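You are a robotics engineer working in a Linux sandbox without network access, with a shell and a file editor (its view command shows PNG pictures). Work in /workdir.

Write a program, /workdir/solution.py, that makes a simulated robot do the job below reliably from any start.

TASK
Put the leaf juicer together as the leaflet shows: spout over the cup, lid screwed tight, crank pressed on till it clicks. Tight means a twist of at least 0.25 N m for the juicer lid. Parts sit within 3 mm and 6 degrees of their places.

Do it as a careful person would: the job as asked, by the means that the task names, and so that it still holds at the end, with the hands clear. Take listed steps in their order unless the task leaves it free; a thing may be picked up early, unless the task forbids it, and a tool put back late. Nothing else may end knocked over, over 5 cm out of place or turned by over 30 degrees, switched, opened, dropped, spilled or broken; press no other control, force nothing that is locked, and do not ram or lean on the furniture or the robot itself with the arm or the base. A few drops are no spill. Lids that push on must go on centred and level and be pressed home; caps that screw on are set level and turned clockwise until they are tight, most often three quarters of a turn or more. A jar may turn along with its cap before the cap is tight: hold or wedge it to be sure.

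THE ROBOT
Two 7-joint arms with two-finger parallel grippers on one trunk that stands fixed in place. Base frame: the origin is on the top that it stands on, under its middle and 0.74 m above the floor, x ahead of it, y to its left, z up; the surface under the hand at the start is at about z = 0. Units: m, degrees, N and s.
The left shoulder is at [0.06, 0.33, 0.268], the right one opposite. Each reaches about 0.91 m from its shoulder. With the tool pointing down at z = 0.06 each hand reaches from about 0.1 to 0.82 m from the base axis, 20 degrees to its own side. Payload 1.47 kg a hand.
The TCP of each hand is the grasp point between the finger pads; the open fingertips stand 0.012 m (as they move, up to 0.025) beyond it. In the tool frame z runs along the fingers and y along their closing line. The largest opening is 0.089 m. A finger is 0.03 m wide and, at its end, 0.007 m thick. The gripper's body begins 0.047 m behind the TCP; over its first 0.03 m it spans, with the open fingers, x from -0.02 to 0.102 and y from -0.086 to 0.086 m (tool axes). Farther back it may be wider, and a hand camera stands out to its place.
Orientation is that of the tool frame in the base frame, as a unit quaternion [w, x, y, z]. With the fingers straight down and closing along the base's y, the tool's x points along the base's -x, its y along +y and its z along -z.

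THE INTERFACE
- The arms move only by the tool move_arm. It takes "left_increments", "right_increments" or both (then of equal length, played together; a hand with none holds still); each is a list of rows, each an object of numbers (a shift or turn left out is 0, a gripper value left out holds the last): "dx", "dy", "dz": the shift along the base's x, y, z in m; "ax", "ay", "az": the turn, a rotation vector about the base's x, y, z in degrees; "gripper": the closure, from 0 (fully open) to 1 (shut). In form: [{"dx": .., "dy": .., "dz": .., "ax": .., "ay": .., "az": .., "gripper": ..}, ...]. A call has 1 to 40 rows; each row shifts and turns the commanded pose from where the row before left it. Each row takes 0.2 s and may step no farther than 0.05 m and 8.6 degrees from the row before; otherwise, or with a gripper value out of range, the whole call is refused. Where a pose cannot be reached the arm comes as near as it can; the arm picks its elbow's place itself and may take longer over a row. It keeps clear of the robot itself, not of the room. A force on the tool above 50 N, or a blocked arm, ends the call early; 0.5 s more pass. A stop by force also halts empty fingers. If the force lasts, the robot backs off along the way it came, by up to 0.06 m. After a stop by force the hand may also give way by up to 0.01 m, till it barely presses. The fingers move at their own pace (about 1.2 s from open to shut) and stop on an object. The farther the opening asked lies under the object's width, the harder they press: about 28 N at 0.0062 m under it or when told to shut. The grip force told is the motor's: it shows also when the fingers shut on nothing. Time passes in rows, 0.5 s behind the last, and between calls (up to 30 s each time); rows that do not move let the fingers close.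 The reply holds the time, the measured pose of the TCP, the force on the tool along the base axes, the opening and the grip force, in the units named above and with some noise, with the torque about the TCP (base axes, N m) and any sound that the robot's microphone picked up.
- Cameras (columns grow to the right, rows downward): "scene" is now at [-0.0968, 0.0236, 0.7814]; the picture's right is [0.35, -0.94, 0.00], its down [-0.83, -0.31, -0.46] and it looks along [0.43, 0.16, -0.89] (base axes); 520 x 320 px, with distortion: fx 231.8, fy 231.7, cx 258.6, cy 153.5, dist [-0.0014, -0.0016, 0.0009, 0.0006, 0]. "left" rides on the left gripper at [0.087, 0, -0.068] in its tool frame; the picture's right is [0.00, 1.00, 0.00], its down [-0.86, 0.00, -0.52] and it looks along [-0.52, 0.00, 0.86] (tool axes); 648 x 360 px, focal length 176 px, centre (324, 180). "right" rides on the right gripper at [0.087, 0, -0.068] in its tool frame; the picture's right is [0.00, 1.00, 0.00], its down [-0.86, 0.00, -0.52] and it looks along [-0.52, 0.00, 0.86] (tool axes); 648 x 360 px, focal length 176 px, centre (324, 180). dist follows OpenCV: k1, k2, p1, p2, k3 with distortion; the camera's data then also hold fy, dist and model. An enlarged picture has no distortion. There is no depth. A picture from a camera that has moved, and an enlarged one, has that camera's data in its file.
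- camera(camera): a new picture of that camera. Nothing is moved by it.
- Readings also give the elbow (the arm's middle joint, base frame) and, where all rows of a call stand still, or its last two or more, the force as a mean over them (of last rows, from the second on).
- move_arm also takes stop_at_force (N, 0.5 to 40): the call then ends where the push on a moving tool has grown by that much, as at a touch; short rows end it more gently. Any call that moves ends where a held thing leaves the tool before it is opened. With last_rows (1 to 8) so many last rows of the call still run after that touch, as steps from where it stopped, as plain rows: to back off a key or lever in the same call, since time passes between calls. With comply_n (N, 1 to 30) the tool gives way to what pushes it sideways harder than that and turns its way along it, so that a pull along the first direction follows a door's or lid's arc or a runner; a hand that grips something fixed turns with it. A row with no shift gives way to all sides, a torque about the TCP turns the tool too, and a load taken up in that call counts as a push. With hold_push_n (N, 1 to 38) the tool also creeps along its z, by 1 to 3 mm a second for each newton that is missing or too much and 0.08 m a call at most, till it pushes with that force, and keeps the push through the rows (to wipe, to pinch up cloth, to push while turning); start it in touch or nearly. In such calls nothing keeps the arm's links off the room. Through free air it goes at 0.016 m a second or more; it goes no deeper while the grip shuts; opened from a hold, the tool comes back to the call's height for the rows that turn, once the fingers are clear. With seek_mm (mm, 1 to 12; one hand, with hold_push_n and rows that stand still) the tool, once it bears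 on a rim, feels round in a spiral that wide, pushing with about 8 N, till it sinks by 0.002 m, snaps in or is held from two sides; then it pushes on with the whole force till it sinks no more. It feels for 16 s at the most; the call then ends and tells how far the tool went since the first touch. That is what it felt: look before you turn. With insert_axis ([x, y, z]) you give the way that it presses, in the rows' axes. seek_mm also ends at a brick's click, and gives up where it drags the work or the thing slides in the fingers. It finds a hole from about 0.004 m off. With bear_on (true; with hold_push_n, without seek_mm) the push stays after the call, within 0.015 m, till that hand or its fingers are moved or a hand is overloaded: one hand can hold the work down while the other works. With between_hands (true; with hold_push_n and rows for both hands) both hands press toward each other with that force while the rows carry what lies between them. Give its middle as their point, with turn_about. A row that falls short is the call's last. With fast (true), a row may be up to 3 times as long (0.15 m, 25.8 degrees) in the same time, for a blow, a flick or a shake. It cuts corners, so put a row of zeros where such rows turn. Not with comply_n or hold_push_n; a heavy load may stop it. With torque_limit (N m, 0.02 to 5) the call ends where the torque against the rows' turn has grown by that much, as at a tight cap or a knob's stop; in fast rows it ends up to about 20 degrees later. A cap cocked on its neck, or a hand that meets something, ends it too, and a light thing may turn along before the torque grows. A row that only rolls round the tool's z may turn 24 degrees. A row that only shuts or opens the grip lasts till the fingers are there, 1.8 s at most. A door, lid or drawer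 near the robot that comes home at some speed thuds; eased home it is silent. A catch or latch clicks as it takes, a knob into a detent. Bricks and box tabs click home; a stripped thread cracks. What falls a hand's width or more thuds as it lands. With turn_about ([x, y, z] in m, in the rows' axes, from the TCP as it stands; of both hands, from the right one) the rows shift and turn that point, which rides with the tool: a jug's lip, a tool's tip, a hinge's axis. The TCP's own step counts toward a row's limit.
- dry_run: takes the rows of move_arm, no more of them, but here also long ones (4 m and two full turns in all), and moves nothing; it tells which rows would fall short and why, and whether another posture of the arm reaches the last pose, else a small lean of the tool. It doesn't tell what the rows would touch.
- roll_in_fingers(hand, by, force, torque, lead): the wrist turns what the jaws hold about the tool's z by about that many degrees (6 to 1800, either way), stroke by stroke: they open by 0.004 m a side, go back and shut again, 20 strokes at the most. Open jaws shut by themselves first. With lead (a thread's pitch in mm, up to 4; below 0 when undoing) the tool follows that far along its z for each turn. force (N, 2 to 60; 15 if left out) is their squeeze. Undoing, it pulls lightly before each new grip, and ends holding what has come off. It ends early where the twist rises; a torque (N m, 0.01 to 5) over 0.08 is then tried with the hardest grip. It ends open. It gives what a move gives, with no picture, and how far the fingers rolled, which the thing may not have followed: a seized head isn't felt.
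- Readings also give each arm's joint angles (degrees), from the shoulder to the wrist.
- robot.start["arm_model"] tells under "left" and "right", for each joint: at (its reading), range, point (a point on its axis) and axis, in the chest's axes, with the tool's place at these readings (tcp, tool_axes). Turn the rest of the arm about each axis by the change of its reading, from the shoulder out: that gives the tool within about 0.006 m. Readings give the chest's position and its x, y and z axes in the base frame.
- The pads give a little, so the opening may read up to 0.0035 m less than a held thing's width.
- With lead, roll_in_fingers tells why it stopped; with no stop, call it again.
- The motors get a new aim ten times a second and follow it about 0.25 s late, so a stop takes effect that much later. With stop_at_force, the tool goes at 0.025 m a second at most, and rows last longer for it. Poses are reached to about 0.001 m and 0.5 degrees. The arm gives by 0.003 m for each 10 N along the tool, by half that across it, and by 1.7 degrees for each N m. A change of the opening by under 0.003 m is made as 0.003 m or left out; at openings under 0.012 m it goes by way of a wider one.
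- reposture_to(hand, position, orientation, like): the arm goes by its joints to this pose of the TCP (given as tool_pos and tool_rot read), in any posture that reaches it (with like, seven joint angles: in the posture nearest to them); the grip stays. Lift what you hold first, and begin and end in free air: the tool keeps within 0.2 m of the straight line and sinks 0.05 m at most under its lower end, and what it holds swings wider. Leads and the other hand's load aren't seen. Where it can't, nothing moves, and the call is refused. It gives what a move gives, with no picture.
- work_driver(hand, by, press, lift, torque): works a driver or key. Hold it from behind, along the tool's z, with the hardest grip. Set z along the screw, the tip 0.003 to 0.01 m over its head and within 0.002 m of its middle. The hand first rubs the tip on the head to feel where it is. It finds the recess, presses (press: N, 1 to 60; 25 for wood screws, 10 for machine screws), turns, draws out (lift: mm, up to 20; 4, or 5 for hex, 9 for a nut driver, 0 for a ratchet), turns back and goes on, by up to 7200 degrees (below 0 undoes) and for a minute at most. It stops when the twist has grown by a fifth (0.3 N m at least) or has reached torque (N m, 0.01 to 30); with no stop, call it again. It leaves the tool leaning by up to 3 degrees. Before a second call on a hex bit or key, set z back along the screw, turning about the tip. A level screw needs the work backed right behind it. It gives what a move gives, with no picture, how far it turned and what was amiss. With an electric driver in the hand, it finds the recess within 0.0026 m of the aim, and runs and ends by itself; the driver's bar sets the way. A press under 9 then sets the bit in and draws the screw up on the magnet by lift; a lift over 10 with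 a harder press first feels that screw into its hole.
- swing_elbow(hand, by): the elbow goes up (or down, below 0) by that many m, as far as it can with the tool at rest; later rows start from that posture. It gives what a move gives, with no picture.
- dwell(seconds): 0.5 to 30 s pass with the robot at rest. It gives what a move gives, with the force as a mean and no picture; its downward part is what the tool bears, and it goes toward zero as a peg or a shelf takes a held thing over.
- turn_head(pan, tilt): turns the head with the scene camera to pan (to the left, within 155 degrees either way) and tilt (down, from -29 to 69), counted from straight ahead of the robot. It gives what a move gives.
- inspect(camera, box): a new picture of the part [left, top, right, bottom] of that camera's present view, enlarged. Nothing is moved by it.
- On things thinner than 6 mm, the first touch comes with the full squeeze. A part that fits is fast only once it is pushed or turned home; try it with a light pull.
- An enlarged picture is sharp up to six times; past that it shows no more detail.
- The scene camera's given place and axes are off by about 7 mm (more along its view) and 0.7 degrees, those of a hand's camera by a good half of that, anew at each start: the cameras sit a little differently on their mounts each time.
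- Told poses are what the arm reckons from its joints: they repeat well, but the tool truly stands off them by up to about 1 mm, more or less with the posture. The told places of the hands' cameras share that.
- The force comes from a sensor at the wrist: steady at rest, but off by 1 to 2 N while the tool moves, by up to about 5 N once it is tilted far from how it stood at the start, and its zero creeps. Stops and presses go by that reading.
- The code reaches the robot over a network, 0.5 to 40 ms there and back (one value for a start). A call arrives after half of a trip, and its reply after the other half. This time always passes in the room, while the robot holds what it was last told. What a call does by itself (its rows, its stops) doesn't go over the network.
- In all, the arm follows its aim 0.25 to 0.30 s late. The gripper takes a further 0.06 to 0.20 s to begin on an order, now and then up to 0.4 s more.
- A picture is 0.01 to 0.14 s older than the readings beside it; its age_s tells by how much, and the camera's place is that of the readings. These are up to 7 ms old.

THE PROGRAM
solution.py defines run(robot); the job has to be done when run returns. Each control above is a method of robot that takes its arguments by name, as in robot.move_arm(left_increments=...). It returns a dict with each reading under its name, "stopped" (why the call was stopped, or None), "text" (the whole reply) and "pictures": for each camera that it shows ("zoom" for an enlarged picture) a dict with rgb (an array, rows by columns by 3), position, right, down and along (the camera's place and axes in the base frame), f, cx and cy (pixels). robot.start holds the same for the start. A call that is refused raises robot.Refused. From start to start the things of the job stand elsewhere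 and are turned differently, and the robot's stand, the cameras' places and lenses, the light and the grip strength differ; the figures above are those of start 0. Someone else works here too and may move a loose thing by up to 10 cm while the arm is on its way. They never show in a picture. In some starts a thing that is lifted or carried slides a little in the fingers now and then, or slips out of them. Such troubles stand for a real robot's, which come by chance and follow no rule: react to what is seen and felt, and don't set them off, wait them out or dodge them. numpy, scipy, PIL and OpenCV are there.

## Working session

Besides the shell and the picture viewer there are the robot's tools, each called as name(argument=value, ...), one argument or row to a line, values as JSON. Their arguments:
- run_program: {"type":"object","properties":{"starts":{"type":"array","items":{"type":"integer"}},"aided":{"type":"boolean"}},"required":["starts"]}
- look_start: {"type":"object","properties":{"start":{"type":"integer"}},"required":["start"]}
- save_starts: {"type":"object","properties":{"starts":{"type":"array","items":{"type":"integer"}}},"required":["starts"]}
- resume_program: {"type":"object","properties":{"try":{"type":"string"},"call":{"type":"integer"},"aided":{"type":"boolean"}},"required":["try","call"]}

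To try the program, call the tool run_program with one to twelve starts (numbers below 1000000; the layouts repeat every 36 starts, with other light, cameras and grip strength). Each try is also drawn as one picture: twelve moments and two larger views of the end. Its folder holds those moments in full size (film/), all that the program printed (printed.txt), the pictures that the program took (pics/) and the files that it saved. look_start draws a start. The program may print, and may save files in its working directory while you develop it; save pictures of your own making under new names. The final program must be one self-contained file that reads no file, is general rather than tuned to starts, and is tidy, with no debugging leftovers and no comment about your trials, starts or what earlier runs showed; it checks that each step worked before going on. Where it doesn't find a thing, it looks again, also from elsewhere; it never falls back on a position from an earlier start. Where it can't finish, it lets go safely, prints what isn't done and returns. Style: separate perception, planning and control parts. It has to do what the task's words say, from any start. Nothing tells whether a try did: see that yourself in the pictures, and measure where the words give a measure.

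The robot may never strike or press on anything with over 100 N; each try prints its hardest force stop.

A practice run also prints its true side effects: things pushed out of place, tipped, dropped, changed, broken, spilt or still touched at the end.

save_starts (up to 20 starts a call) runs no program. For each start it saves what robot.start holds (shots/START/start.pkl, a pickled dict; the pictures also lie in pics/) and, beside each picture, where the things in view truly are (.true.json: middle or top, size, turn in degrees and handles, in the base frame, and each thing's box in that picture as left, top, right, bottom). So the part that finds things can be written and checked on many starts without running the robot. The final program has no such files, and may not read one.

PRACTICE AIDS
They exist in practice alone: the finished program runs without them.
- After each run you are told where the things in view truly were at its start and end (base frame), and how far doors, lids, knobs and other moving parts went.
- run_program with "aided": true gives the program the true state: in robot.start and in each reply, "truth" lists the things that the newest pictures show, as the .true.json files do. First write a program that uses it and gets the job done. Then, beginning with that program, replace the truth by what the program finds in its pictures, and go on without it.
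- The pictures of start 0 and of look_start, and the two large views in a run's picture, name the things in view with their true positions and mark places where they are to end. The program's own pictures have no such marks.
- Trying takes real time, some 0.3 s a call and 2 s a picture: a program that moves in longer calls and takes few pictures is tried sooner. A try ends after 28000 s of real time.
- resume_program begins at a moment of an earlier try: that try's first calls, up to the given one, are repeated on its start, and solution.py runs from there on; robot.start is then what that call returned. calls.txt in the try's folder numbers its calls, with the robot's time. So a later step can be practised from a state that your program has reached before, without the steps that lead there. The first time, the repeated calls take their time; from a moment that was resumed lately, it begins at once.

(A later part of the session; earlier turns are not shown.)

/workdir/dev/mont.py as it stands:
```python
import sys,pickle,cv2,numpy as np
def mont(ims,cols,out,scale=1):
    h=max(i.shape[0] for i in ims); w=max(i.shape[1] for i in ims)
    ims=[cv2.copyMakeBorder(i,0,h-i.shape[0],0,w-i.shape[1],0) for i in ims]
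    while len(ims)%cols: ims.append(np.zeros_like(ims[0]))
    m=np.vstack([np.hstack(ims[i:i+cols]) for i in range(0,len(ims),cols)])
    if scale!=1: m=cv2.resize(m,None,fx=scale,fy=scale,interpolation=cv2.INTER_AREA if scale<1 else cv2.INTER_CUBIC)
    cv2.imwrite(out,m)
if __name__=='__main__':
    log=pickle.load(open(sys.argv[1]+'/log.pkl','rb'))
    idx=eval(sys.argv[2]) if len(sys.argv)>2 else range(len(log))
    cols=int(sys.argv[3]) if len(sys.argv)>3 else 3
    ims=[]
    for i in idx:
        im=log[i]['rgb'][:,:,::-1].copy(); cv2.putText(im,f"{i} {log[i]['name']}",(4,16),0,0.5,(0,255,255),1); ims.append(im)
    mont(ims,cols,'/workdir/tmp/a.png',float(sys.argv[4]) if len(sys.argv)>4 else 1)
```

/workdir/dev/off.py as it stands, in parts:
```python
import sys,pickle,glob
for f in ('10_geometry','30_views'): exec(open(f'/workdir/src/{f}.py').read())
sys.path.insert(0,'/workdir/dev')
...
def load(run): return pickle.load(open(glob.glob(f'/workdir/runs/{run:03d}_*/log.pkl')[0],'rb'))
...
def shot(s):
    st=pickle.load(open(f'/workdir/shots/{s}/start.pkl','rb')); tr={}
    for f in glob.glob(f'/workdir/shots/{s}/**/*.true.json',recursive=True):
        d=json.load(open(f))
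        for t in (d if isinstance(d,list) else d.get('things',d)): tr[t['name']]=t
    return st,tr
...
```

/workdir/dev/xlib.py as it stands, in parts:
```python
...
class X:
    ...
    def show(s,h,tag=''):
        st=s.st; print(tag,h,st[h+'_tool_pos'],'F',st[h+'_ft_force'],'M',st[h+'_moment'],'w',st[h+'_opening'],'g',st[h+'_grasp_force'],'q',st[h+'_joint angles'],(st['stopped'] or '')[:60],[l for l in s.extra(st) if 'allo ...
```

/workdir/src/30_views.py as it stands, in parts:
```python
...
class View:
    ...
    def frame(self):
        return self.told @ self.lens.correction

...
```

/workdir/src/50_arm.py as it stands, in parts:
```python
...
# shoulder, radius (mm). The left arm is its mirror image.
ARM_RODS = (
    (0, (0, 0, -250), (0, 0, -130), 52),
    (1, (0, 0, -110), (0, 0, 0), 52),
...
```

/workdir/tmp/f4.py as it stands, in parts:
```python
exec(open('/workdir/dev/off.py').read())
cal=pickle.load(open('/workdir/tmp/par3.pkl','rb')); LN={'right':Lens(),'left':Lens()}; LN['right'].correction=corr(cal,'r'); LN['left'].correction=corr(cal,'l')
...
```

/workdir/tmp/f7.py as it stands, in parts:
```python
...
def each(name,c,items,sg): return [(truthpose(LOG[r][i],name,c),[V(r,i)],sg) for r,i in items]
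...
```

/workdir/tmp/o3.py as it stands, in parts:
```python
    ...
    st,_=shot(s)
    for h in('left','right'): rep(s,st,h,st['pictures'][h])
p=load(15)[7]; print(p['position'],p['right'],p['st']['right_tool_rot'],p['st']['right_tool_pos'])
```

View /workdir/tmp/a.png

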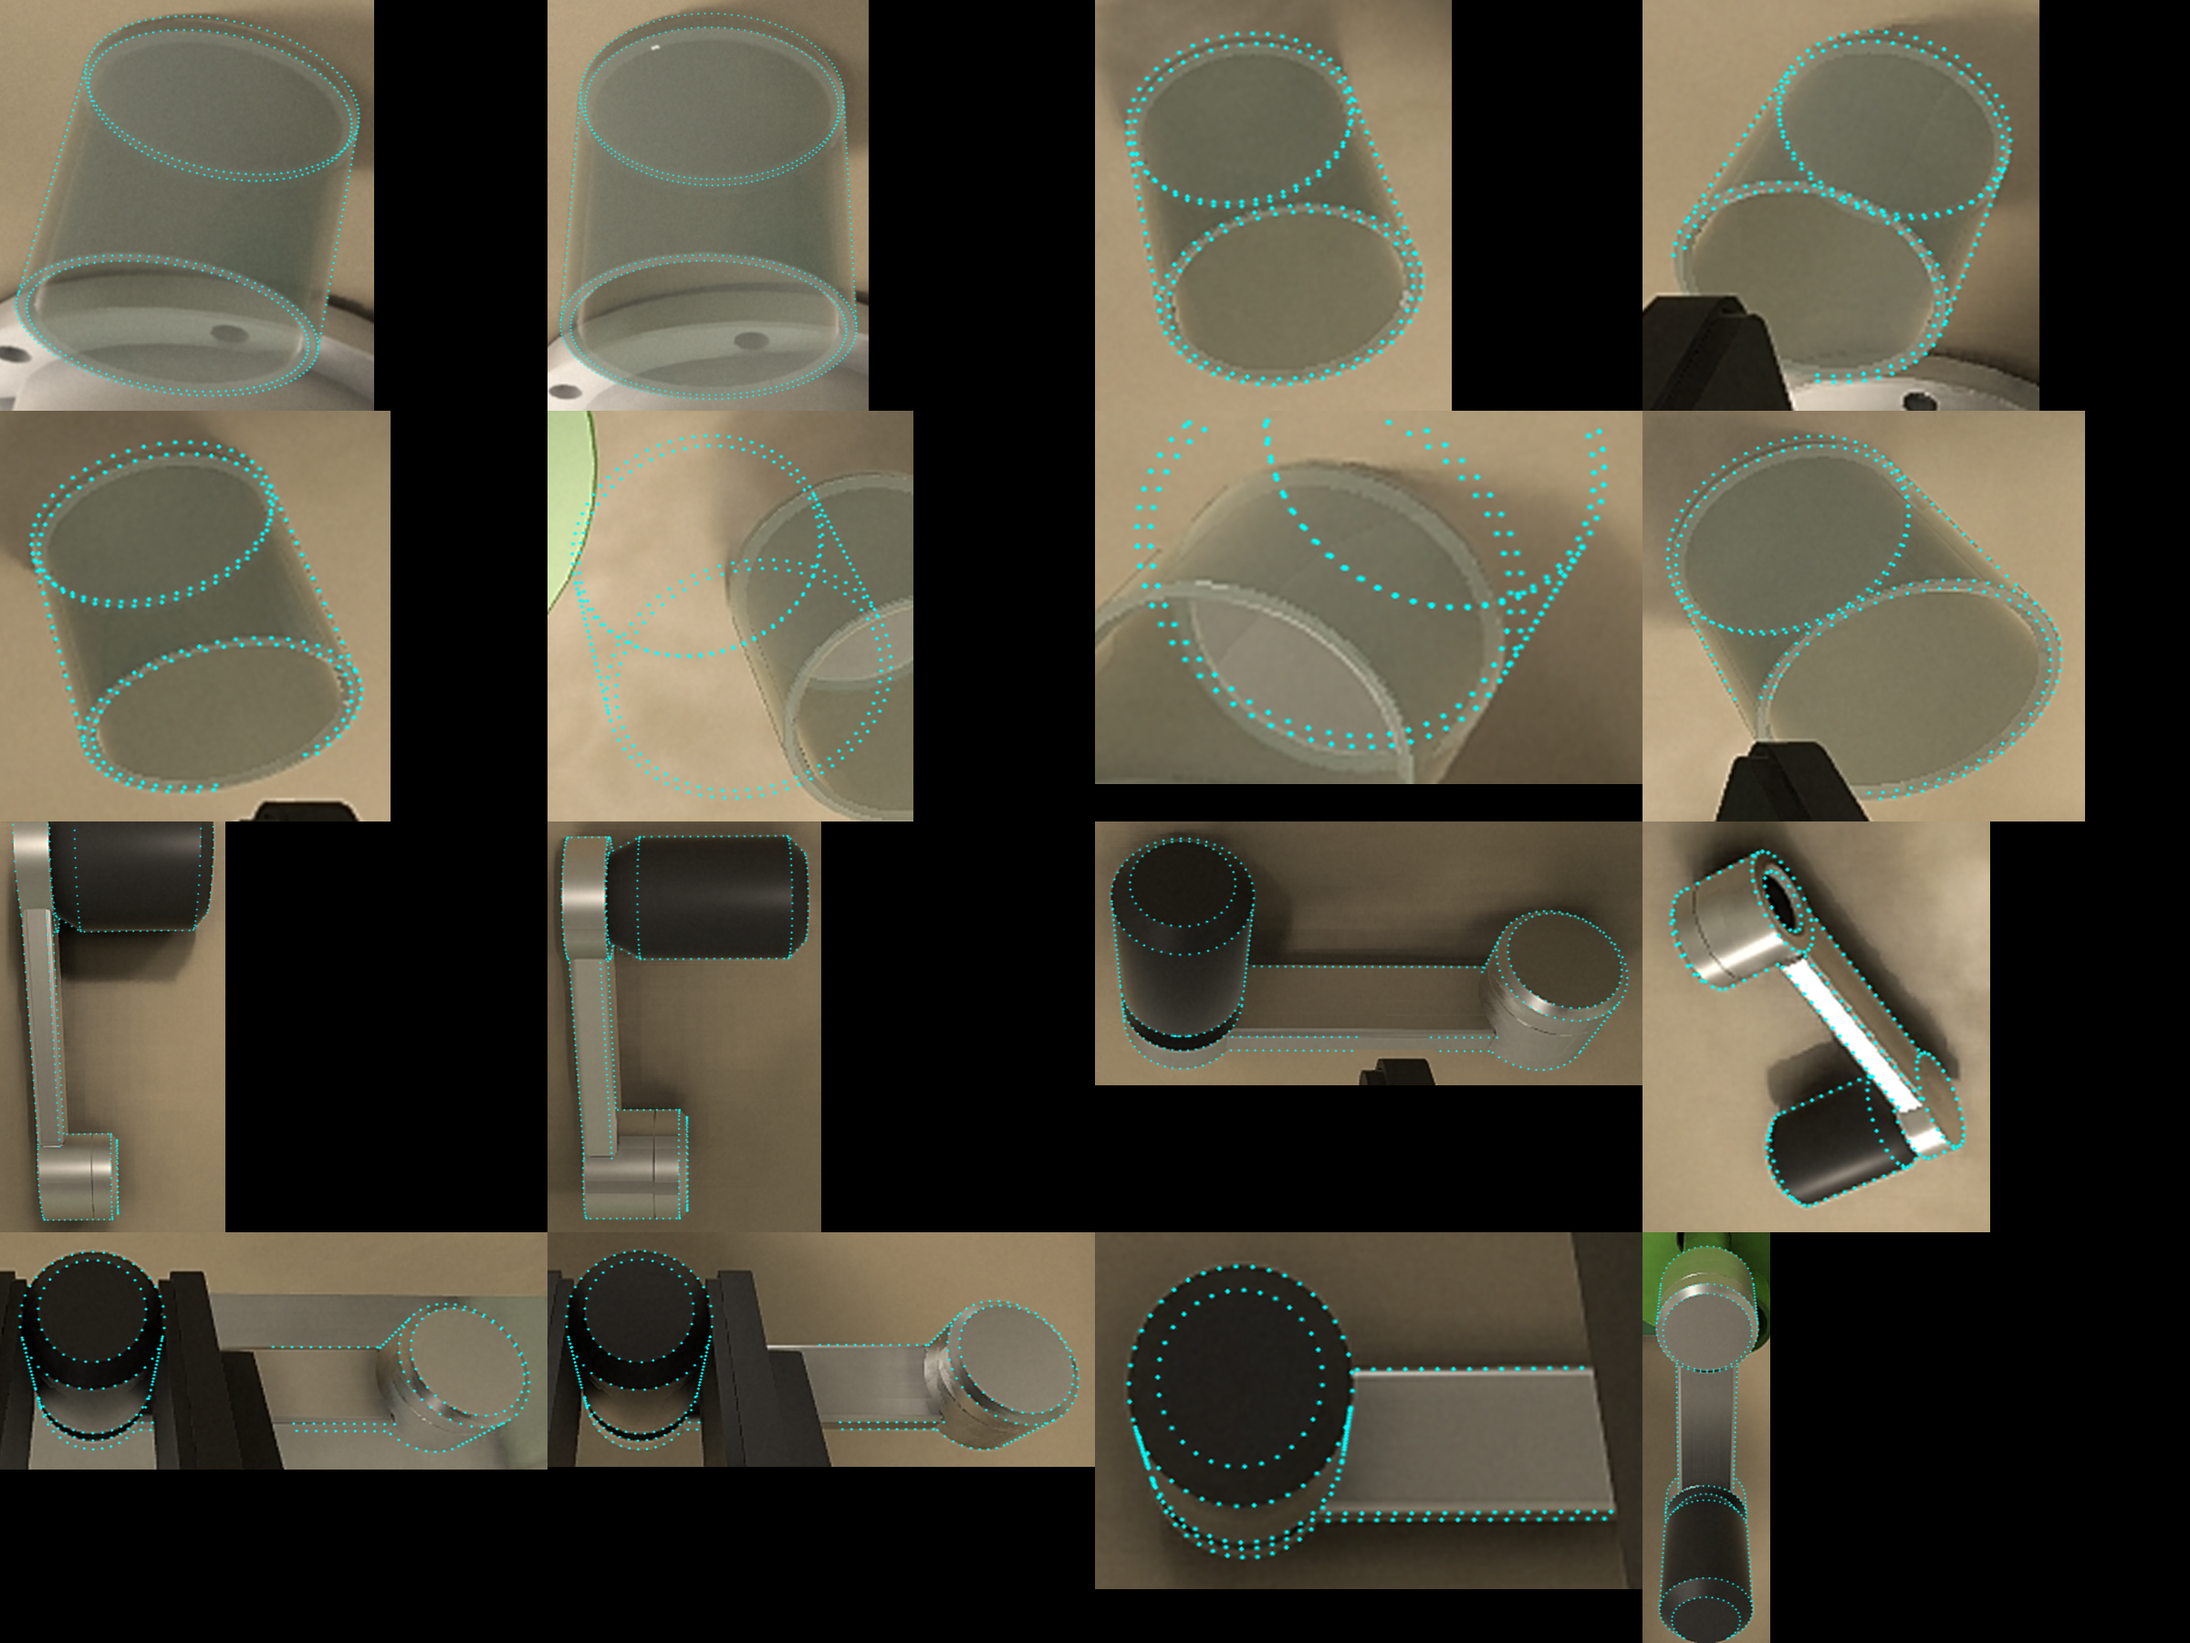

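```bash
cd /workdir; cat > src/10_geometry.py <<'E'
"""Puts the leaf juicer together with two arms.

The parts of the program, in order: geometry, models of the things and of the robot, perception,
planning, control, and the job itself.
"""

import collections
import dataclasses
import functools
import heapq
import itertools

import cv2
import numpy as np
from scipy.spatial.transform import Rotation

MM = 0.001
X_AXIS, Y_AXIS, Z_AXIS = np.eye(3)
SIDES = ("left", "right")


class Trouble(Exception):
    """A step didn't work out."""


# ======================================================================================
# Geometry: poses are 4 x 4 matrices, lengths are metres, angles are degrees
# ======================================================================================

def pose(position=(0, 0, 0), rotation=None):
    result = np.eye(4)
    result[:3, 3] = position
    if rotation is not None:
        result[:3, :3] = rotation
    return result


def shift(x=0.0, y=0.0, z=0.0):
    return pose((x, y, z))


def turn(axis, angle):
    return pose(rotation=Rotation.from_rotvec(np.multiply(axis, angle), degrees=True).as_matrix())


def flat_pose(x, y, z=0.0, yaw=0.0):
    """A level pose, or an array of them if any argument is an array."""
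    x, y, z, yaw = np.broadcast_arrays(x, y, z, np.radians(yaw))
    result = np.tile(np.eye(4), (*x.shape, 1, 1))
    result[..., :3, 3] = np.stack([x, y, z], -1)
    result[..., 0, 0] = result[..., 1, 1] = np.cos(yaw)
    result[..., 1, 0], result[..., 0, 1] = np.sin(yaw), -np.sin(yaw)
    return result


def inverse(frame):
    return pose(-frame[:3, :3].T @ frame[:3, 3], frame[:3, :3].T)


def apply(frame, points):
    """Points carried by a pose, or by each of an array of poses."""
    if frame.ndim == 2:
        return np.asarray(points) @ frame[:3, :3].T + frame[:3, 3]
    return points @ frame[:, :3, :3].transpose(0, 2, 1) + frame[:, None, :3, 3]


def twist_pose(twist):
    """Pose of a small motion: three shifts, then a rotation vector in radians."""
    return pose(twist[:3], Rotation.from_rotvec(twist[3:]).as_matrix())


def twist_of(frame):
    return np.r_[frame[:3, 3], Rotation.from_matrix(frame[:3, :3]).as_rotvec()]


def yaw_of(frame):
    return np.degrees(np.arctan2(frame[..., 1, 0], frame[..., 0, 0]))


def tilt_of(frame):
    return np.degrees(np.arccos(np.clip(frame[..., 2, 2], -1, 1)))


def angle_between(first, second):
    return np.degrees(Rotation.from_matrix(first[:3, :3].T @ second[:3, :3]).magnitude())


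def distance(first, second):
    return np.linalg.norm(first[:3, 3] - second[:3, 3])


def wrap(angle):
    return (angle + 180.0) % 360.0 - 180.0


def unit(vectors):
    return vectors / (np.linalg.norm(vectors, axis=-1, keepdims=True) + 1e-12)


def grid(*axes):
    """All combinations of the values on these axes, one row each."""
    return np.stack(np.meshgrid(*axes, indexing="ij"), -1).reshape(-1, len(axes))


class Lathe:
    """A solid of revolution about a line along z, from its (radius, z) profile in mm.

    The profile runs up the outside first. Only the corners listed in `creases` show as edges.
    """

    def __init__(self, profile, paint=None, at=(0, 0), creases=None):
        self.profile, self.paint = np.array(profile, float) * MM, paint
        self.origin = np.array([*at, 0.0]) * MM
        chosen = range(len(profile)) if creases is None else creases
        self.circles = sorted({tuple(self.profile[i]) for i in chosen if self.profile[i, 0] > 0})

    def edges(self, eye, spacing):
        """Points, tangents and outward nudges along the creases and the outline seen from eye."""
        found = []
        for radius, z in self.circles:
            phi = np.linspace(0, 2 * np.pi, int(2 * np.pi * radius / spacing) + 4, endpoint=False)
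            radial = np.c_[np.cos(phi), np.sin(phi), 0 * phi]
            found.append((radius * radial + z * Z_AXIS, np.c_[-radial[:, 1], radial[:, 0], 0 * phi], 0 * radial))
        eye = eye - self.origin
        for (r0, z0), (r1, z1) in zip(self.profile, self.profile[1:]):
            if z1 - z0 < 2 * MM:
                continue
            cosine = (r0 + (r1 - r0) / (z1 - z0) * (eye[2] - z0)) / (np.hypot(*eye[:2]) + 1e-9)
            if abs(cosine) >= 1:
                continue
            count = int((z1 - z0) / spacing) + 1
            share = (np.arange(count)[:, None] + 0.5) / count
            for side in (-1, 1):
                phi = np.arctan2(eye[1], eye[0]) + side * np.arccos(cosine)
                radial = np.array([np.cos(phi), np.sin(phi), 0])
                foot, along = r0 * radial + z0 * Z_AXIS, (r1 - r0) * radial + (z1 - z0) * Z_AXIS
                found.append((foot + share * along, np.tile(unit(along), (count, 1)),
                              np.tile(0.2 * MM * radial, (count, 1))))
        return [(points + self.origin, tangents, nudges) for points, tangents, nudges in found]

    def first_hit(self, starts, rays, beyond):
        """How far each unit ray runs until it meets the surface, farther than `beyond`."""
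        starts = starts - self.origin
        nearest = np.full(len(rays), np.inf)
        aa = (rays[:, :2] ** 2).sum(1)
        ab = (rays[:, :2] * starts[:, :2]).sum(1)
        bb = (starts[:, :2] ** 2).sum(1)
        with np.errstate(divide="ignore", invalid="ignore"):
            for (r0, z0), (r1, z1) in zip(self.profile, self.profile[1:]):
                if abs(z1 - z0) < 1e-7:
                    t = (z0 - starts[:, 2]) / rays[:, 2]
                    squared = aa * t * t + 2 * ab * t + bb
                    hits = [(t, (squared >= min(r0, r1) ** 2) & (squared <= max(r0, r1) ** 2))]
                else:
                    slope = (r1 - r0) / (z1 - z0)
                    width, growth = r0 + slope * (starts[:, 2] - z0), slope * rays[:, 2]
                    a, b = aa - growth ** 2, ab - width * growth
                    root = np.sqrt(b * b - a * (bb - width ** 2))
                    hits = [(t, abs(starts[:, 2] + t * rays[:, 2] - (z0 + z1) / 2) <= abs(z1 - z0) / 2)
                            for t in ((-b - root) / a, (-b + root) / a)]
                for t, inside in hits:
                    nearest = np.where(inside & (t > beyond) & (t < nearest), t, nearest)
        return nearest

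    def gap(self, points):
        """How far points lie outside the cylinder round this solid; below zero inside it."""
        (_, low), (radius, high) = self.profile.min(0), self.profile.max(0)
        aside = np.hypot(points[..., 0] - self.origin[0], points[..., 1] - self.origin[1]) - radius
        above = abs(points[..., 2] - (low + high) / 2) - (high - low) / 2
        return np.hypot(np.maximum(aside, 0), np.maximum(above, 0)) + np.minimum(np.maximum(aside, above), 0)

    def skin(self, spacing):
        points = []
        for (r0, z0), (r1, z1) in zip(self.profile, self.profile[1:]):
            for share in np.linspace(0, 1, int(np.hypot(r1 - r0, z1 - z0) / spacing) + 2):
                radius, z = r0 + share * (r1 - r0), z0 + share * (z1 - z0)
                phi = np.linspace(0, 2 * np.pi, 4 * int(np.pi / 2 * radius / spacing + 1), endpoint=False)
                points.append(np.c_[radius * np.cos(phi), radius * np.sin(phi), z + 0 * phi])
        return np.unique(np.round(np.vstack(points) + self.origin, 6), axis=0)


class Block:
    """A box from its x, y and z spans in mm. Its edges along the axes in `creases` show."""

    def __init__(self, x, y, z, paint=None, creases=""):
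        self.low, self.high = np.sort(np.array([x, y, z], float)).T * MM
        self.paint, self.creases = paint, creases

    def edges(self, eye, spacing):
        lines = [[corner, np.where(np.arange(3) == axis, self.high, corner)]
                 for axis in map("xyz".index, self.creases)
                 for corner in grid(*zip(self.low, self.high)) if corner[axis] == self.low[axis]]
        return Lines(*np.divide(lines, MM)).edges(eye, spacing)

    def first_hit(self, starts, rays, beyond):
        with np.errstate(divide="ignore", invalid="ignore"):
            low, high = (self.low - starts) / rays, (self.high - starts) / rays
            enter, leave = np.minimum(low, high).max(1), np.maximum(low, high).min(1)
        return np.where((leave > enter) & (leave > beyond), np.maximum(enter, beyond), np.inf)

    def gap(self, points):
        outside = np.maximum(self.low - points, points - self.high)
        return np.linalg.norm(np.maximum(outside, 0), axis=-1) + np.minimum(outside.max(-1), 0)

    def skin(self, spacing):
        points = grid(*[np.linspace(a, b, int((b - a) / spacing) + 2) for a, b in zip(self.low, self.high)])
        return points[((points == self.low) | (points == self.high)).any(1)]


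class Balls:
    """Spheres, from their centres and radii in metres."""

    def __init__(self, centres, radii):
        self.centres, self.radii = centres, radii

    def first_hit(self, starts, rays, beyond):
        along = rays @ self.centres.T - (rays * starts).sum(1, keepdims=True)
        squared = (starts ** 2).sum(1, keepdims=True) - 2 * starts @ self.centres.T + (self.centres ** 2).sum(1)
        inside = along ** 2 - squared + self.radii ** 2
        return np.where((inside > 0) & (along > beyond), along - np.sqrt(abs(inside)), np.inf).min(1)

    def gap(self, points):
        squared = (points ** 2).sum(-1, keepdims=True) - 2 * points @ self.centres.T + (self.centres ** 2).sum(1)
        return (np.sqrt(abs(squared)) - self.radii).min(-1)


class Lines:
    """Straight edges that belong to no solid of their own, as runs of corners in mm."""

    def __init__(self, *runs):
        self.ends = [(np.multiply(a, MM), np.multiply(b, MM)) for run in runs for a, b in zip(run, run[1:])]

    def edges(self, eye, spacing):
        found = []
        for start, end in self.ends:
            count = int(np.linalg.norm(end - start) / spacing) + 1
            points = start + (np.arange(count)[:, None] + 0.5) / count * (end - start)
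            found.append((points, np.tile(unit(end - start), (count, 1)), 0 * points))
        return found


class Shape:
    """Solids that move as one. A clear shape hides nothing, not even its own far edges."""

    def __init__(self, *solids, lines=None, clear=False):
        self.solids, self.clear = solids, clear
        self.drawn = solids + ((lines,) if lines else ())

    def first_hit(self, frame, starts, rays, beyond=0.0):
        """For each solid, how far the rays run until they meet it."""
        starts, rays = apply(inverse(frame), starts), rays @ frame[:3, :3]
        starts = np.broadcast_to(starts, rays.shape)
        return np.array([solid.first_hit(starts, rays, beyond) for solid in self.solids])

    def gap(self, frame, points):
        local = apply(inverse(frame), points)
        return np.min([solid.gap(local) for solid in self.solids], axis=0)

    def visible_edges(self, eye, spacing):
        """Edge points and their tangents that the shape doesn't hide from an eye in its own frame."""
        pieces = [piece for solid in self.drawn for piece in solid.edges(eye, spacing)]
        points, tangents, nudges = map(np.vstack, zip(*pieces))
        if self.clear:
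            return points, tangents
        starts = points + nudges
        seen = np.isinf(self.first_hit(np.eye(4), starts, unit(eye - starts), 0.3 * MM)).all(0)
        return points[seen], tangents[seen]

    def visible_patches(self, eye, count=14):
        """Points spread evenly over what an eye in the shape's frame sees of it, and their paints."""
        across = unit(np.cross(self.middle - eye, [0.01, 0.02, 1]))
        upward = unit(np.cross(across, self.middle - eye))
        steps = grid(*[np.linspace(-self.radius, self.radius, count)] * 2)
        rays = unit(self.middle + steps @ [across, upward] - eye)
        hits = self.first_hit(np.eye(4), eye, rays)
        met = np.isfinite(hits).any(0)
        paints = np.array([solid.paint for solid in self.solids])[hits.argmin(0)]
        return eye + rays[met] * hits.min(0)[met, None], paints[met]

    @functools.cached_property
    def skin(self):
        return np.vstack([solid.skin(14 * MM) for solid in self.solids])

    @functools.cached_property
    def middle(self):
        return (self.skin.min(0) + self.skin.max(0)) / 2

    @functools.cached_property
    def radius(self):
        return np.linalg.norm(self.skin - self.middle, axis=1).max()
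E
cat > src/20_models.py <<'E'


# ======================================================================================
# Models: the robot's body, the furniture and the juicer's parts (sizes in mm)
# ======================================================================================

WIDEST = 0.0888
TOOL_DOWN = turn(Y_AXIS, 180)
CAMERA_MOUNT = shift(0.087, 0, -0.068) @ turn(Y_AXIS, -31.13) @ turn(Z_AXIS, 90)
ARM_FOOT = Shape(Lathe([(0, 0), (64, 0), (64, 14), (0, 14)]), Block((-105, 0), (-25, 25), (10, 60)))
MAST = Shape(Lathe([(0, 0), (50, 0), (50, 88), (0, 88)]), Block((-160, 73), (-26, 26), (88, 107)),
             Lathe([(0, 107), (17, 107), (17, 700), (0, 700)], at=(-2, 0)),
             Block((-170, 30), (-80, 80), (700, 900)))

# Rods that fill out the right arm when it stands straight up: link, both ends measured from the
# shoulder, radius. The left arm is its mirror image.
ARM_RODS = (
    (0, (0, 0, -250), (0, 0, -130), 49),
    (1, (0, 0, -110), (0, 0, 0), 52),
    (2, (0, 82, 0), (0, 82, 50), 52),
    (2, (0, 70, 80), (0, 0, 130), 50),
    (2, (0, 0, 130), (0, 0, 190), 48),
    (3, (0, 0, 190), (52, -20, 293), 50),
    (4, (52, 55, 293), (-25, 50, 380), 48),
    (4, (-25, 30, 400), (-25, 0, 450), 46),
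    (5, (-25, 0, 450), (-25, 0, 540), 44),
    (5, (-25, 30, 570), (-25, 50, 636), 40),
    (6, (-25, -15, 636), (-101, 0, 636), 42),
    (6, (-101, 0, 610), (-101, 0, 690), 42),
    (7, (-101, 0, 715), (-101, 0, 730), 47),
)


def fingertip(opening):
    """How far the fingertips stand beyond the tool's centre point at this opening."""
    return np.sqrt(0.055 ** 2 - (opening / 2 - 0.0089) ** 2) - 0.03004


@functools.cache
def gripper(opening_mm):
    """The hand with its camera, in the tool's frame."""
    half, tip = opening_mm / 2, fingertip(opening_mm * MM) / MM
    fingers = [Block((-width, width), (side * inner, side * outer), span) for side in (1, -1)
               for width, inner, outer, span in ((16, half, half + 7, (tip - 41, tip)),
                                                 (9.5, half + 7, half + 14, (tip - 42, tip - 9)),
                                                 (16, half + 3, half + 22, (tip - 62, tip - 36)),
                                                 (8, half + 15, 60 + 0.64 * half, (-88, tip - 52)))]
    return Shape(*fingers, Block((-28, 28), (-53, 53), (-100, -46)), Block((-38, 38), (-50, 50), (-150, -100)),
                 Block((-59, -30), (-17, 17), (-119, -82)), Block((35, 80), (-6, 6), (-126, -85)),
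                 Block((74, 111), (-15, 15), (-99, -63)))


def finger_outline(opening):
    """The fingers' edges that the hand's own camera sees against the background."""
    tip, runs = fingertip(opening) / MM, []
    for side in (1, -1):
        for run in ([(16.7, 7.05, -4), (16.7, 7.05, -9)], [(9.4, 13.75, -16), (9.4, 13.75, -34)],
                    [(13, 3.5, 1.3), (13, 6.5, 1.3)], [(9, 0, -2.2), (-9, 0, -2.2)],
                    [(-13.9, 0.15, -7), (-13.9, 0.15, -34)]):
            runs.append([(x, side * (opening / MM / 2 + y), tip + z) for x, y, z in run])
    return Shape(lines=Lines(*runs), clear=True)


def square(half, z):
    return [(half, half, z), (-half, half, z), (-half, -half, z), (half, -half, z), (half, half, z)]


BASE = Shape(
    Block((-60, 116), (-50, 50), (2.2, 9), "pine", "xy"), Block((-57, 113), (-47, 47), (0, 12), "pine"),
    Block((-27, 27), (-27, 27), (12, 78), "pine"),
    *[Block(x, y, (78, 90), "pine") for side in ((19, 27), (-19, -27)) for x, y in ((side, (-27, 27)), ((-27, 27), side))],
    Lathe([(30.8, 12), (30.8, 15.6), (27.05, 15.6), (27.05, 12)], "pine", at=(66.7, 0)),
    *[Lathe([(4.5, 12), (2.9, 14.8), (0, 14.8)], "steel", at=(x, y), creases=[1]) for x in (-48, 104) for y in (-38, 38)],
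    lines=Lines(square(27, 90), square(19, 90), square(19, 78), square(27, 12),
                *[[(x, y, 12), (x, y, 90)] for x in (-27, 27) for y in (-27, 27)]))
CUP = Shape(Lathe([(0, 0), (26, 0), (26, 52), (24.2, 52), (24.6, 2.4), (0, 2.4)], "glass"), clear=True)
SIEVE = Shape(Lathe([(0, 0), (20.2, 0), (22.2, 2.8), (22.2, 3.2), (0, 3.2)], "steel", creases=[1, 2]),
              Lathe([(22.2, 3.2), (22.2, 14), (26.75, 14), (26.75, 24), (23.6, 24), (19.5, 20), (19.5, 3.2)], "orange",
                    creases=range(1, 7)))
BOWL = Shape(Lathe([(0, 13.5), (26, 13.5), (26, 70), (23.75, 70), (22.5, 68.7), (22.5, 18.4), (0, 18.4)], "white"),
             Block((-17.85, 17.85), (-17.85, 17.85), (0, 13.5), "white", "xyz"),
             Block((24, 58.2), (-7, 7), (14.5, 16.5), "white"),
             *[Block((24, 58.2), y, (14.5, 25.7), "white", "xy") for y in ((5.2, 7), (-5.2, -7))])
BASKET = Shape(Lathe([(0, 0), (19.8, 0), (21.8, 2), (21.8, 50.5), (21.8, 61), (20.25, 61)], "steel"),
               Lathe([(20.25, 61), (19, 59.7), (19, 2.7), (0, 2.7)], "dim", creases=[1, 2]))
RING = Shape(Lathe([(26, 0), (26, 9.8), (22.75, 9.8), (22.75, 0), (26, 0)], "red"))
AUGER = Shape(Lathe([(0, 0), (15, 0), (17.6, 2.1), (17.6, 50), (13.6, 50), (13.6, 55.4), (0, 55.4)], "brown",
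                    creases=[1, 2, 5]),
              Lathe([(6, 55.4), (6, 103.1), (4.2, 105), (0, 105)], "steel"))
LID = Shape(Lathe([(26.7, 22.5), (26.7, 0), (30.2, 0), (30.2, 25.5), (7, 25.5), (7, 22.5), (26.7, 22.5)], "lime"),
            Lathe([(9.2, 25.5), (9.2, 42.8), (7.4, 42.8), (7.4, 25.5)], "lime", at=(-19.2, 0), creases=[0, 1, 2]))
CRANK = Shape(Lathe([(6.6, 15), (6.6, 0), (11, 0), (11, 19), (9.5, 20.6), (0, 20.6)], "steel", creases=[1, 2, 3, 4]),
              Block((8, 57), (-7.4, 7.4), (0.2, 5.8), "steel", "x"),
              Lathe([(0, 0), (11, 0), (11, 7.3), (0, 7.3)], "steel", at=(65, 0)),
              Lathe([(8.2, 7.3), (11, 12.9), (11, 39.2), (8, 42.2), (0, 42.2)], "black", at=(65, 0)))
E
cat > tmp/c1.py <<'E'
import sys,pickle,glob,json
for f in ('10_geometry','20_models','30_views','50_arm'): exec(open(f'/workdir/src/{f}.py').read().split('ARM_RODS = (\n')[0] if f=='xx' else open(f'/workdir/src/{f}.py').read())
sys.path.insert(0,'/workdir/dev')
from mont import mont
np.set_printoptions(precision=2,suppress=True,linewidth=170)
def shot(s):
    st=pickle.load(open(f'/workdir/shots/{s}/start.pkl','rb')); tr={}
    for f in glob.glob(f'/workdir/shots/{s}/**/*.true.json',recursive=True):
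        d=json.load(open(f))
        for t in (d if isinstance(d,list) else d.get('things',d)): tr[t['name']]=t
    return st,tr
ims=[]
for s in range(0,36,3):
    st,tr=shot(s)
    for h in('left','right'):
        im=st['pictures'][h]['rgb'][:,:,::-1].copy(); cv2.putText(im,f'{s}{h[0]}',(4,20),0,0.7,(0,0,255),2); ims.append(im)
mont(ims,4,'/workdir/tmp/a.png',0.75)
E
python3 tmp/c1.py
```

```text
(no output)
```

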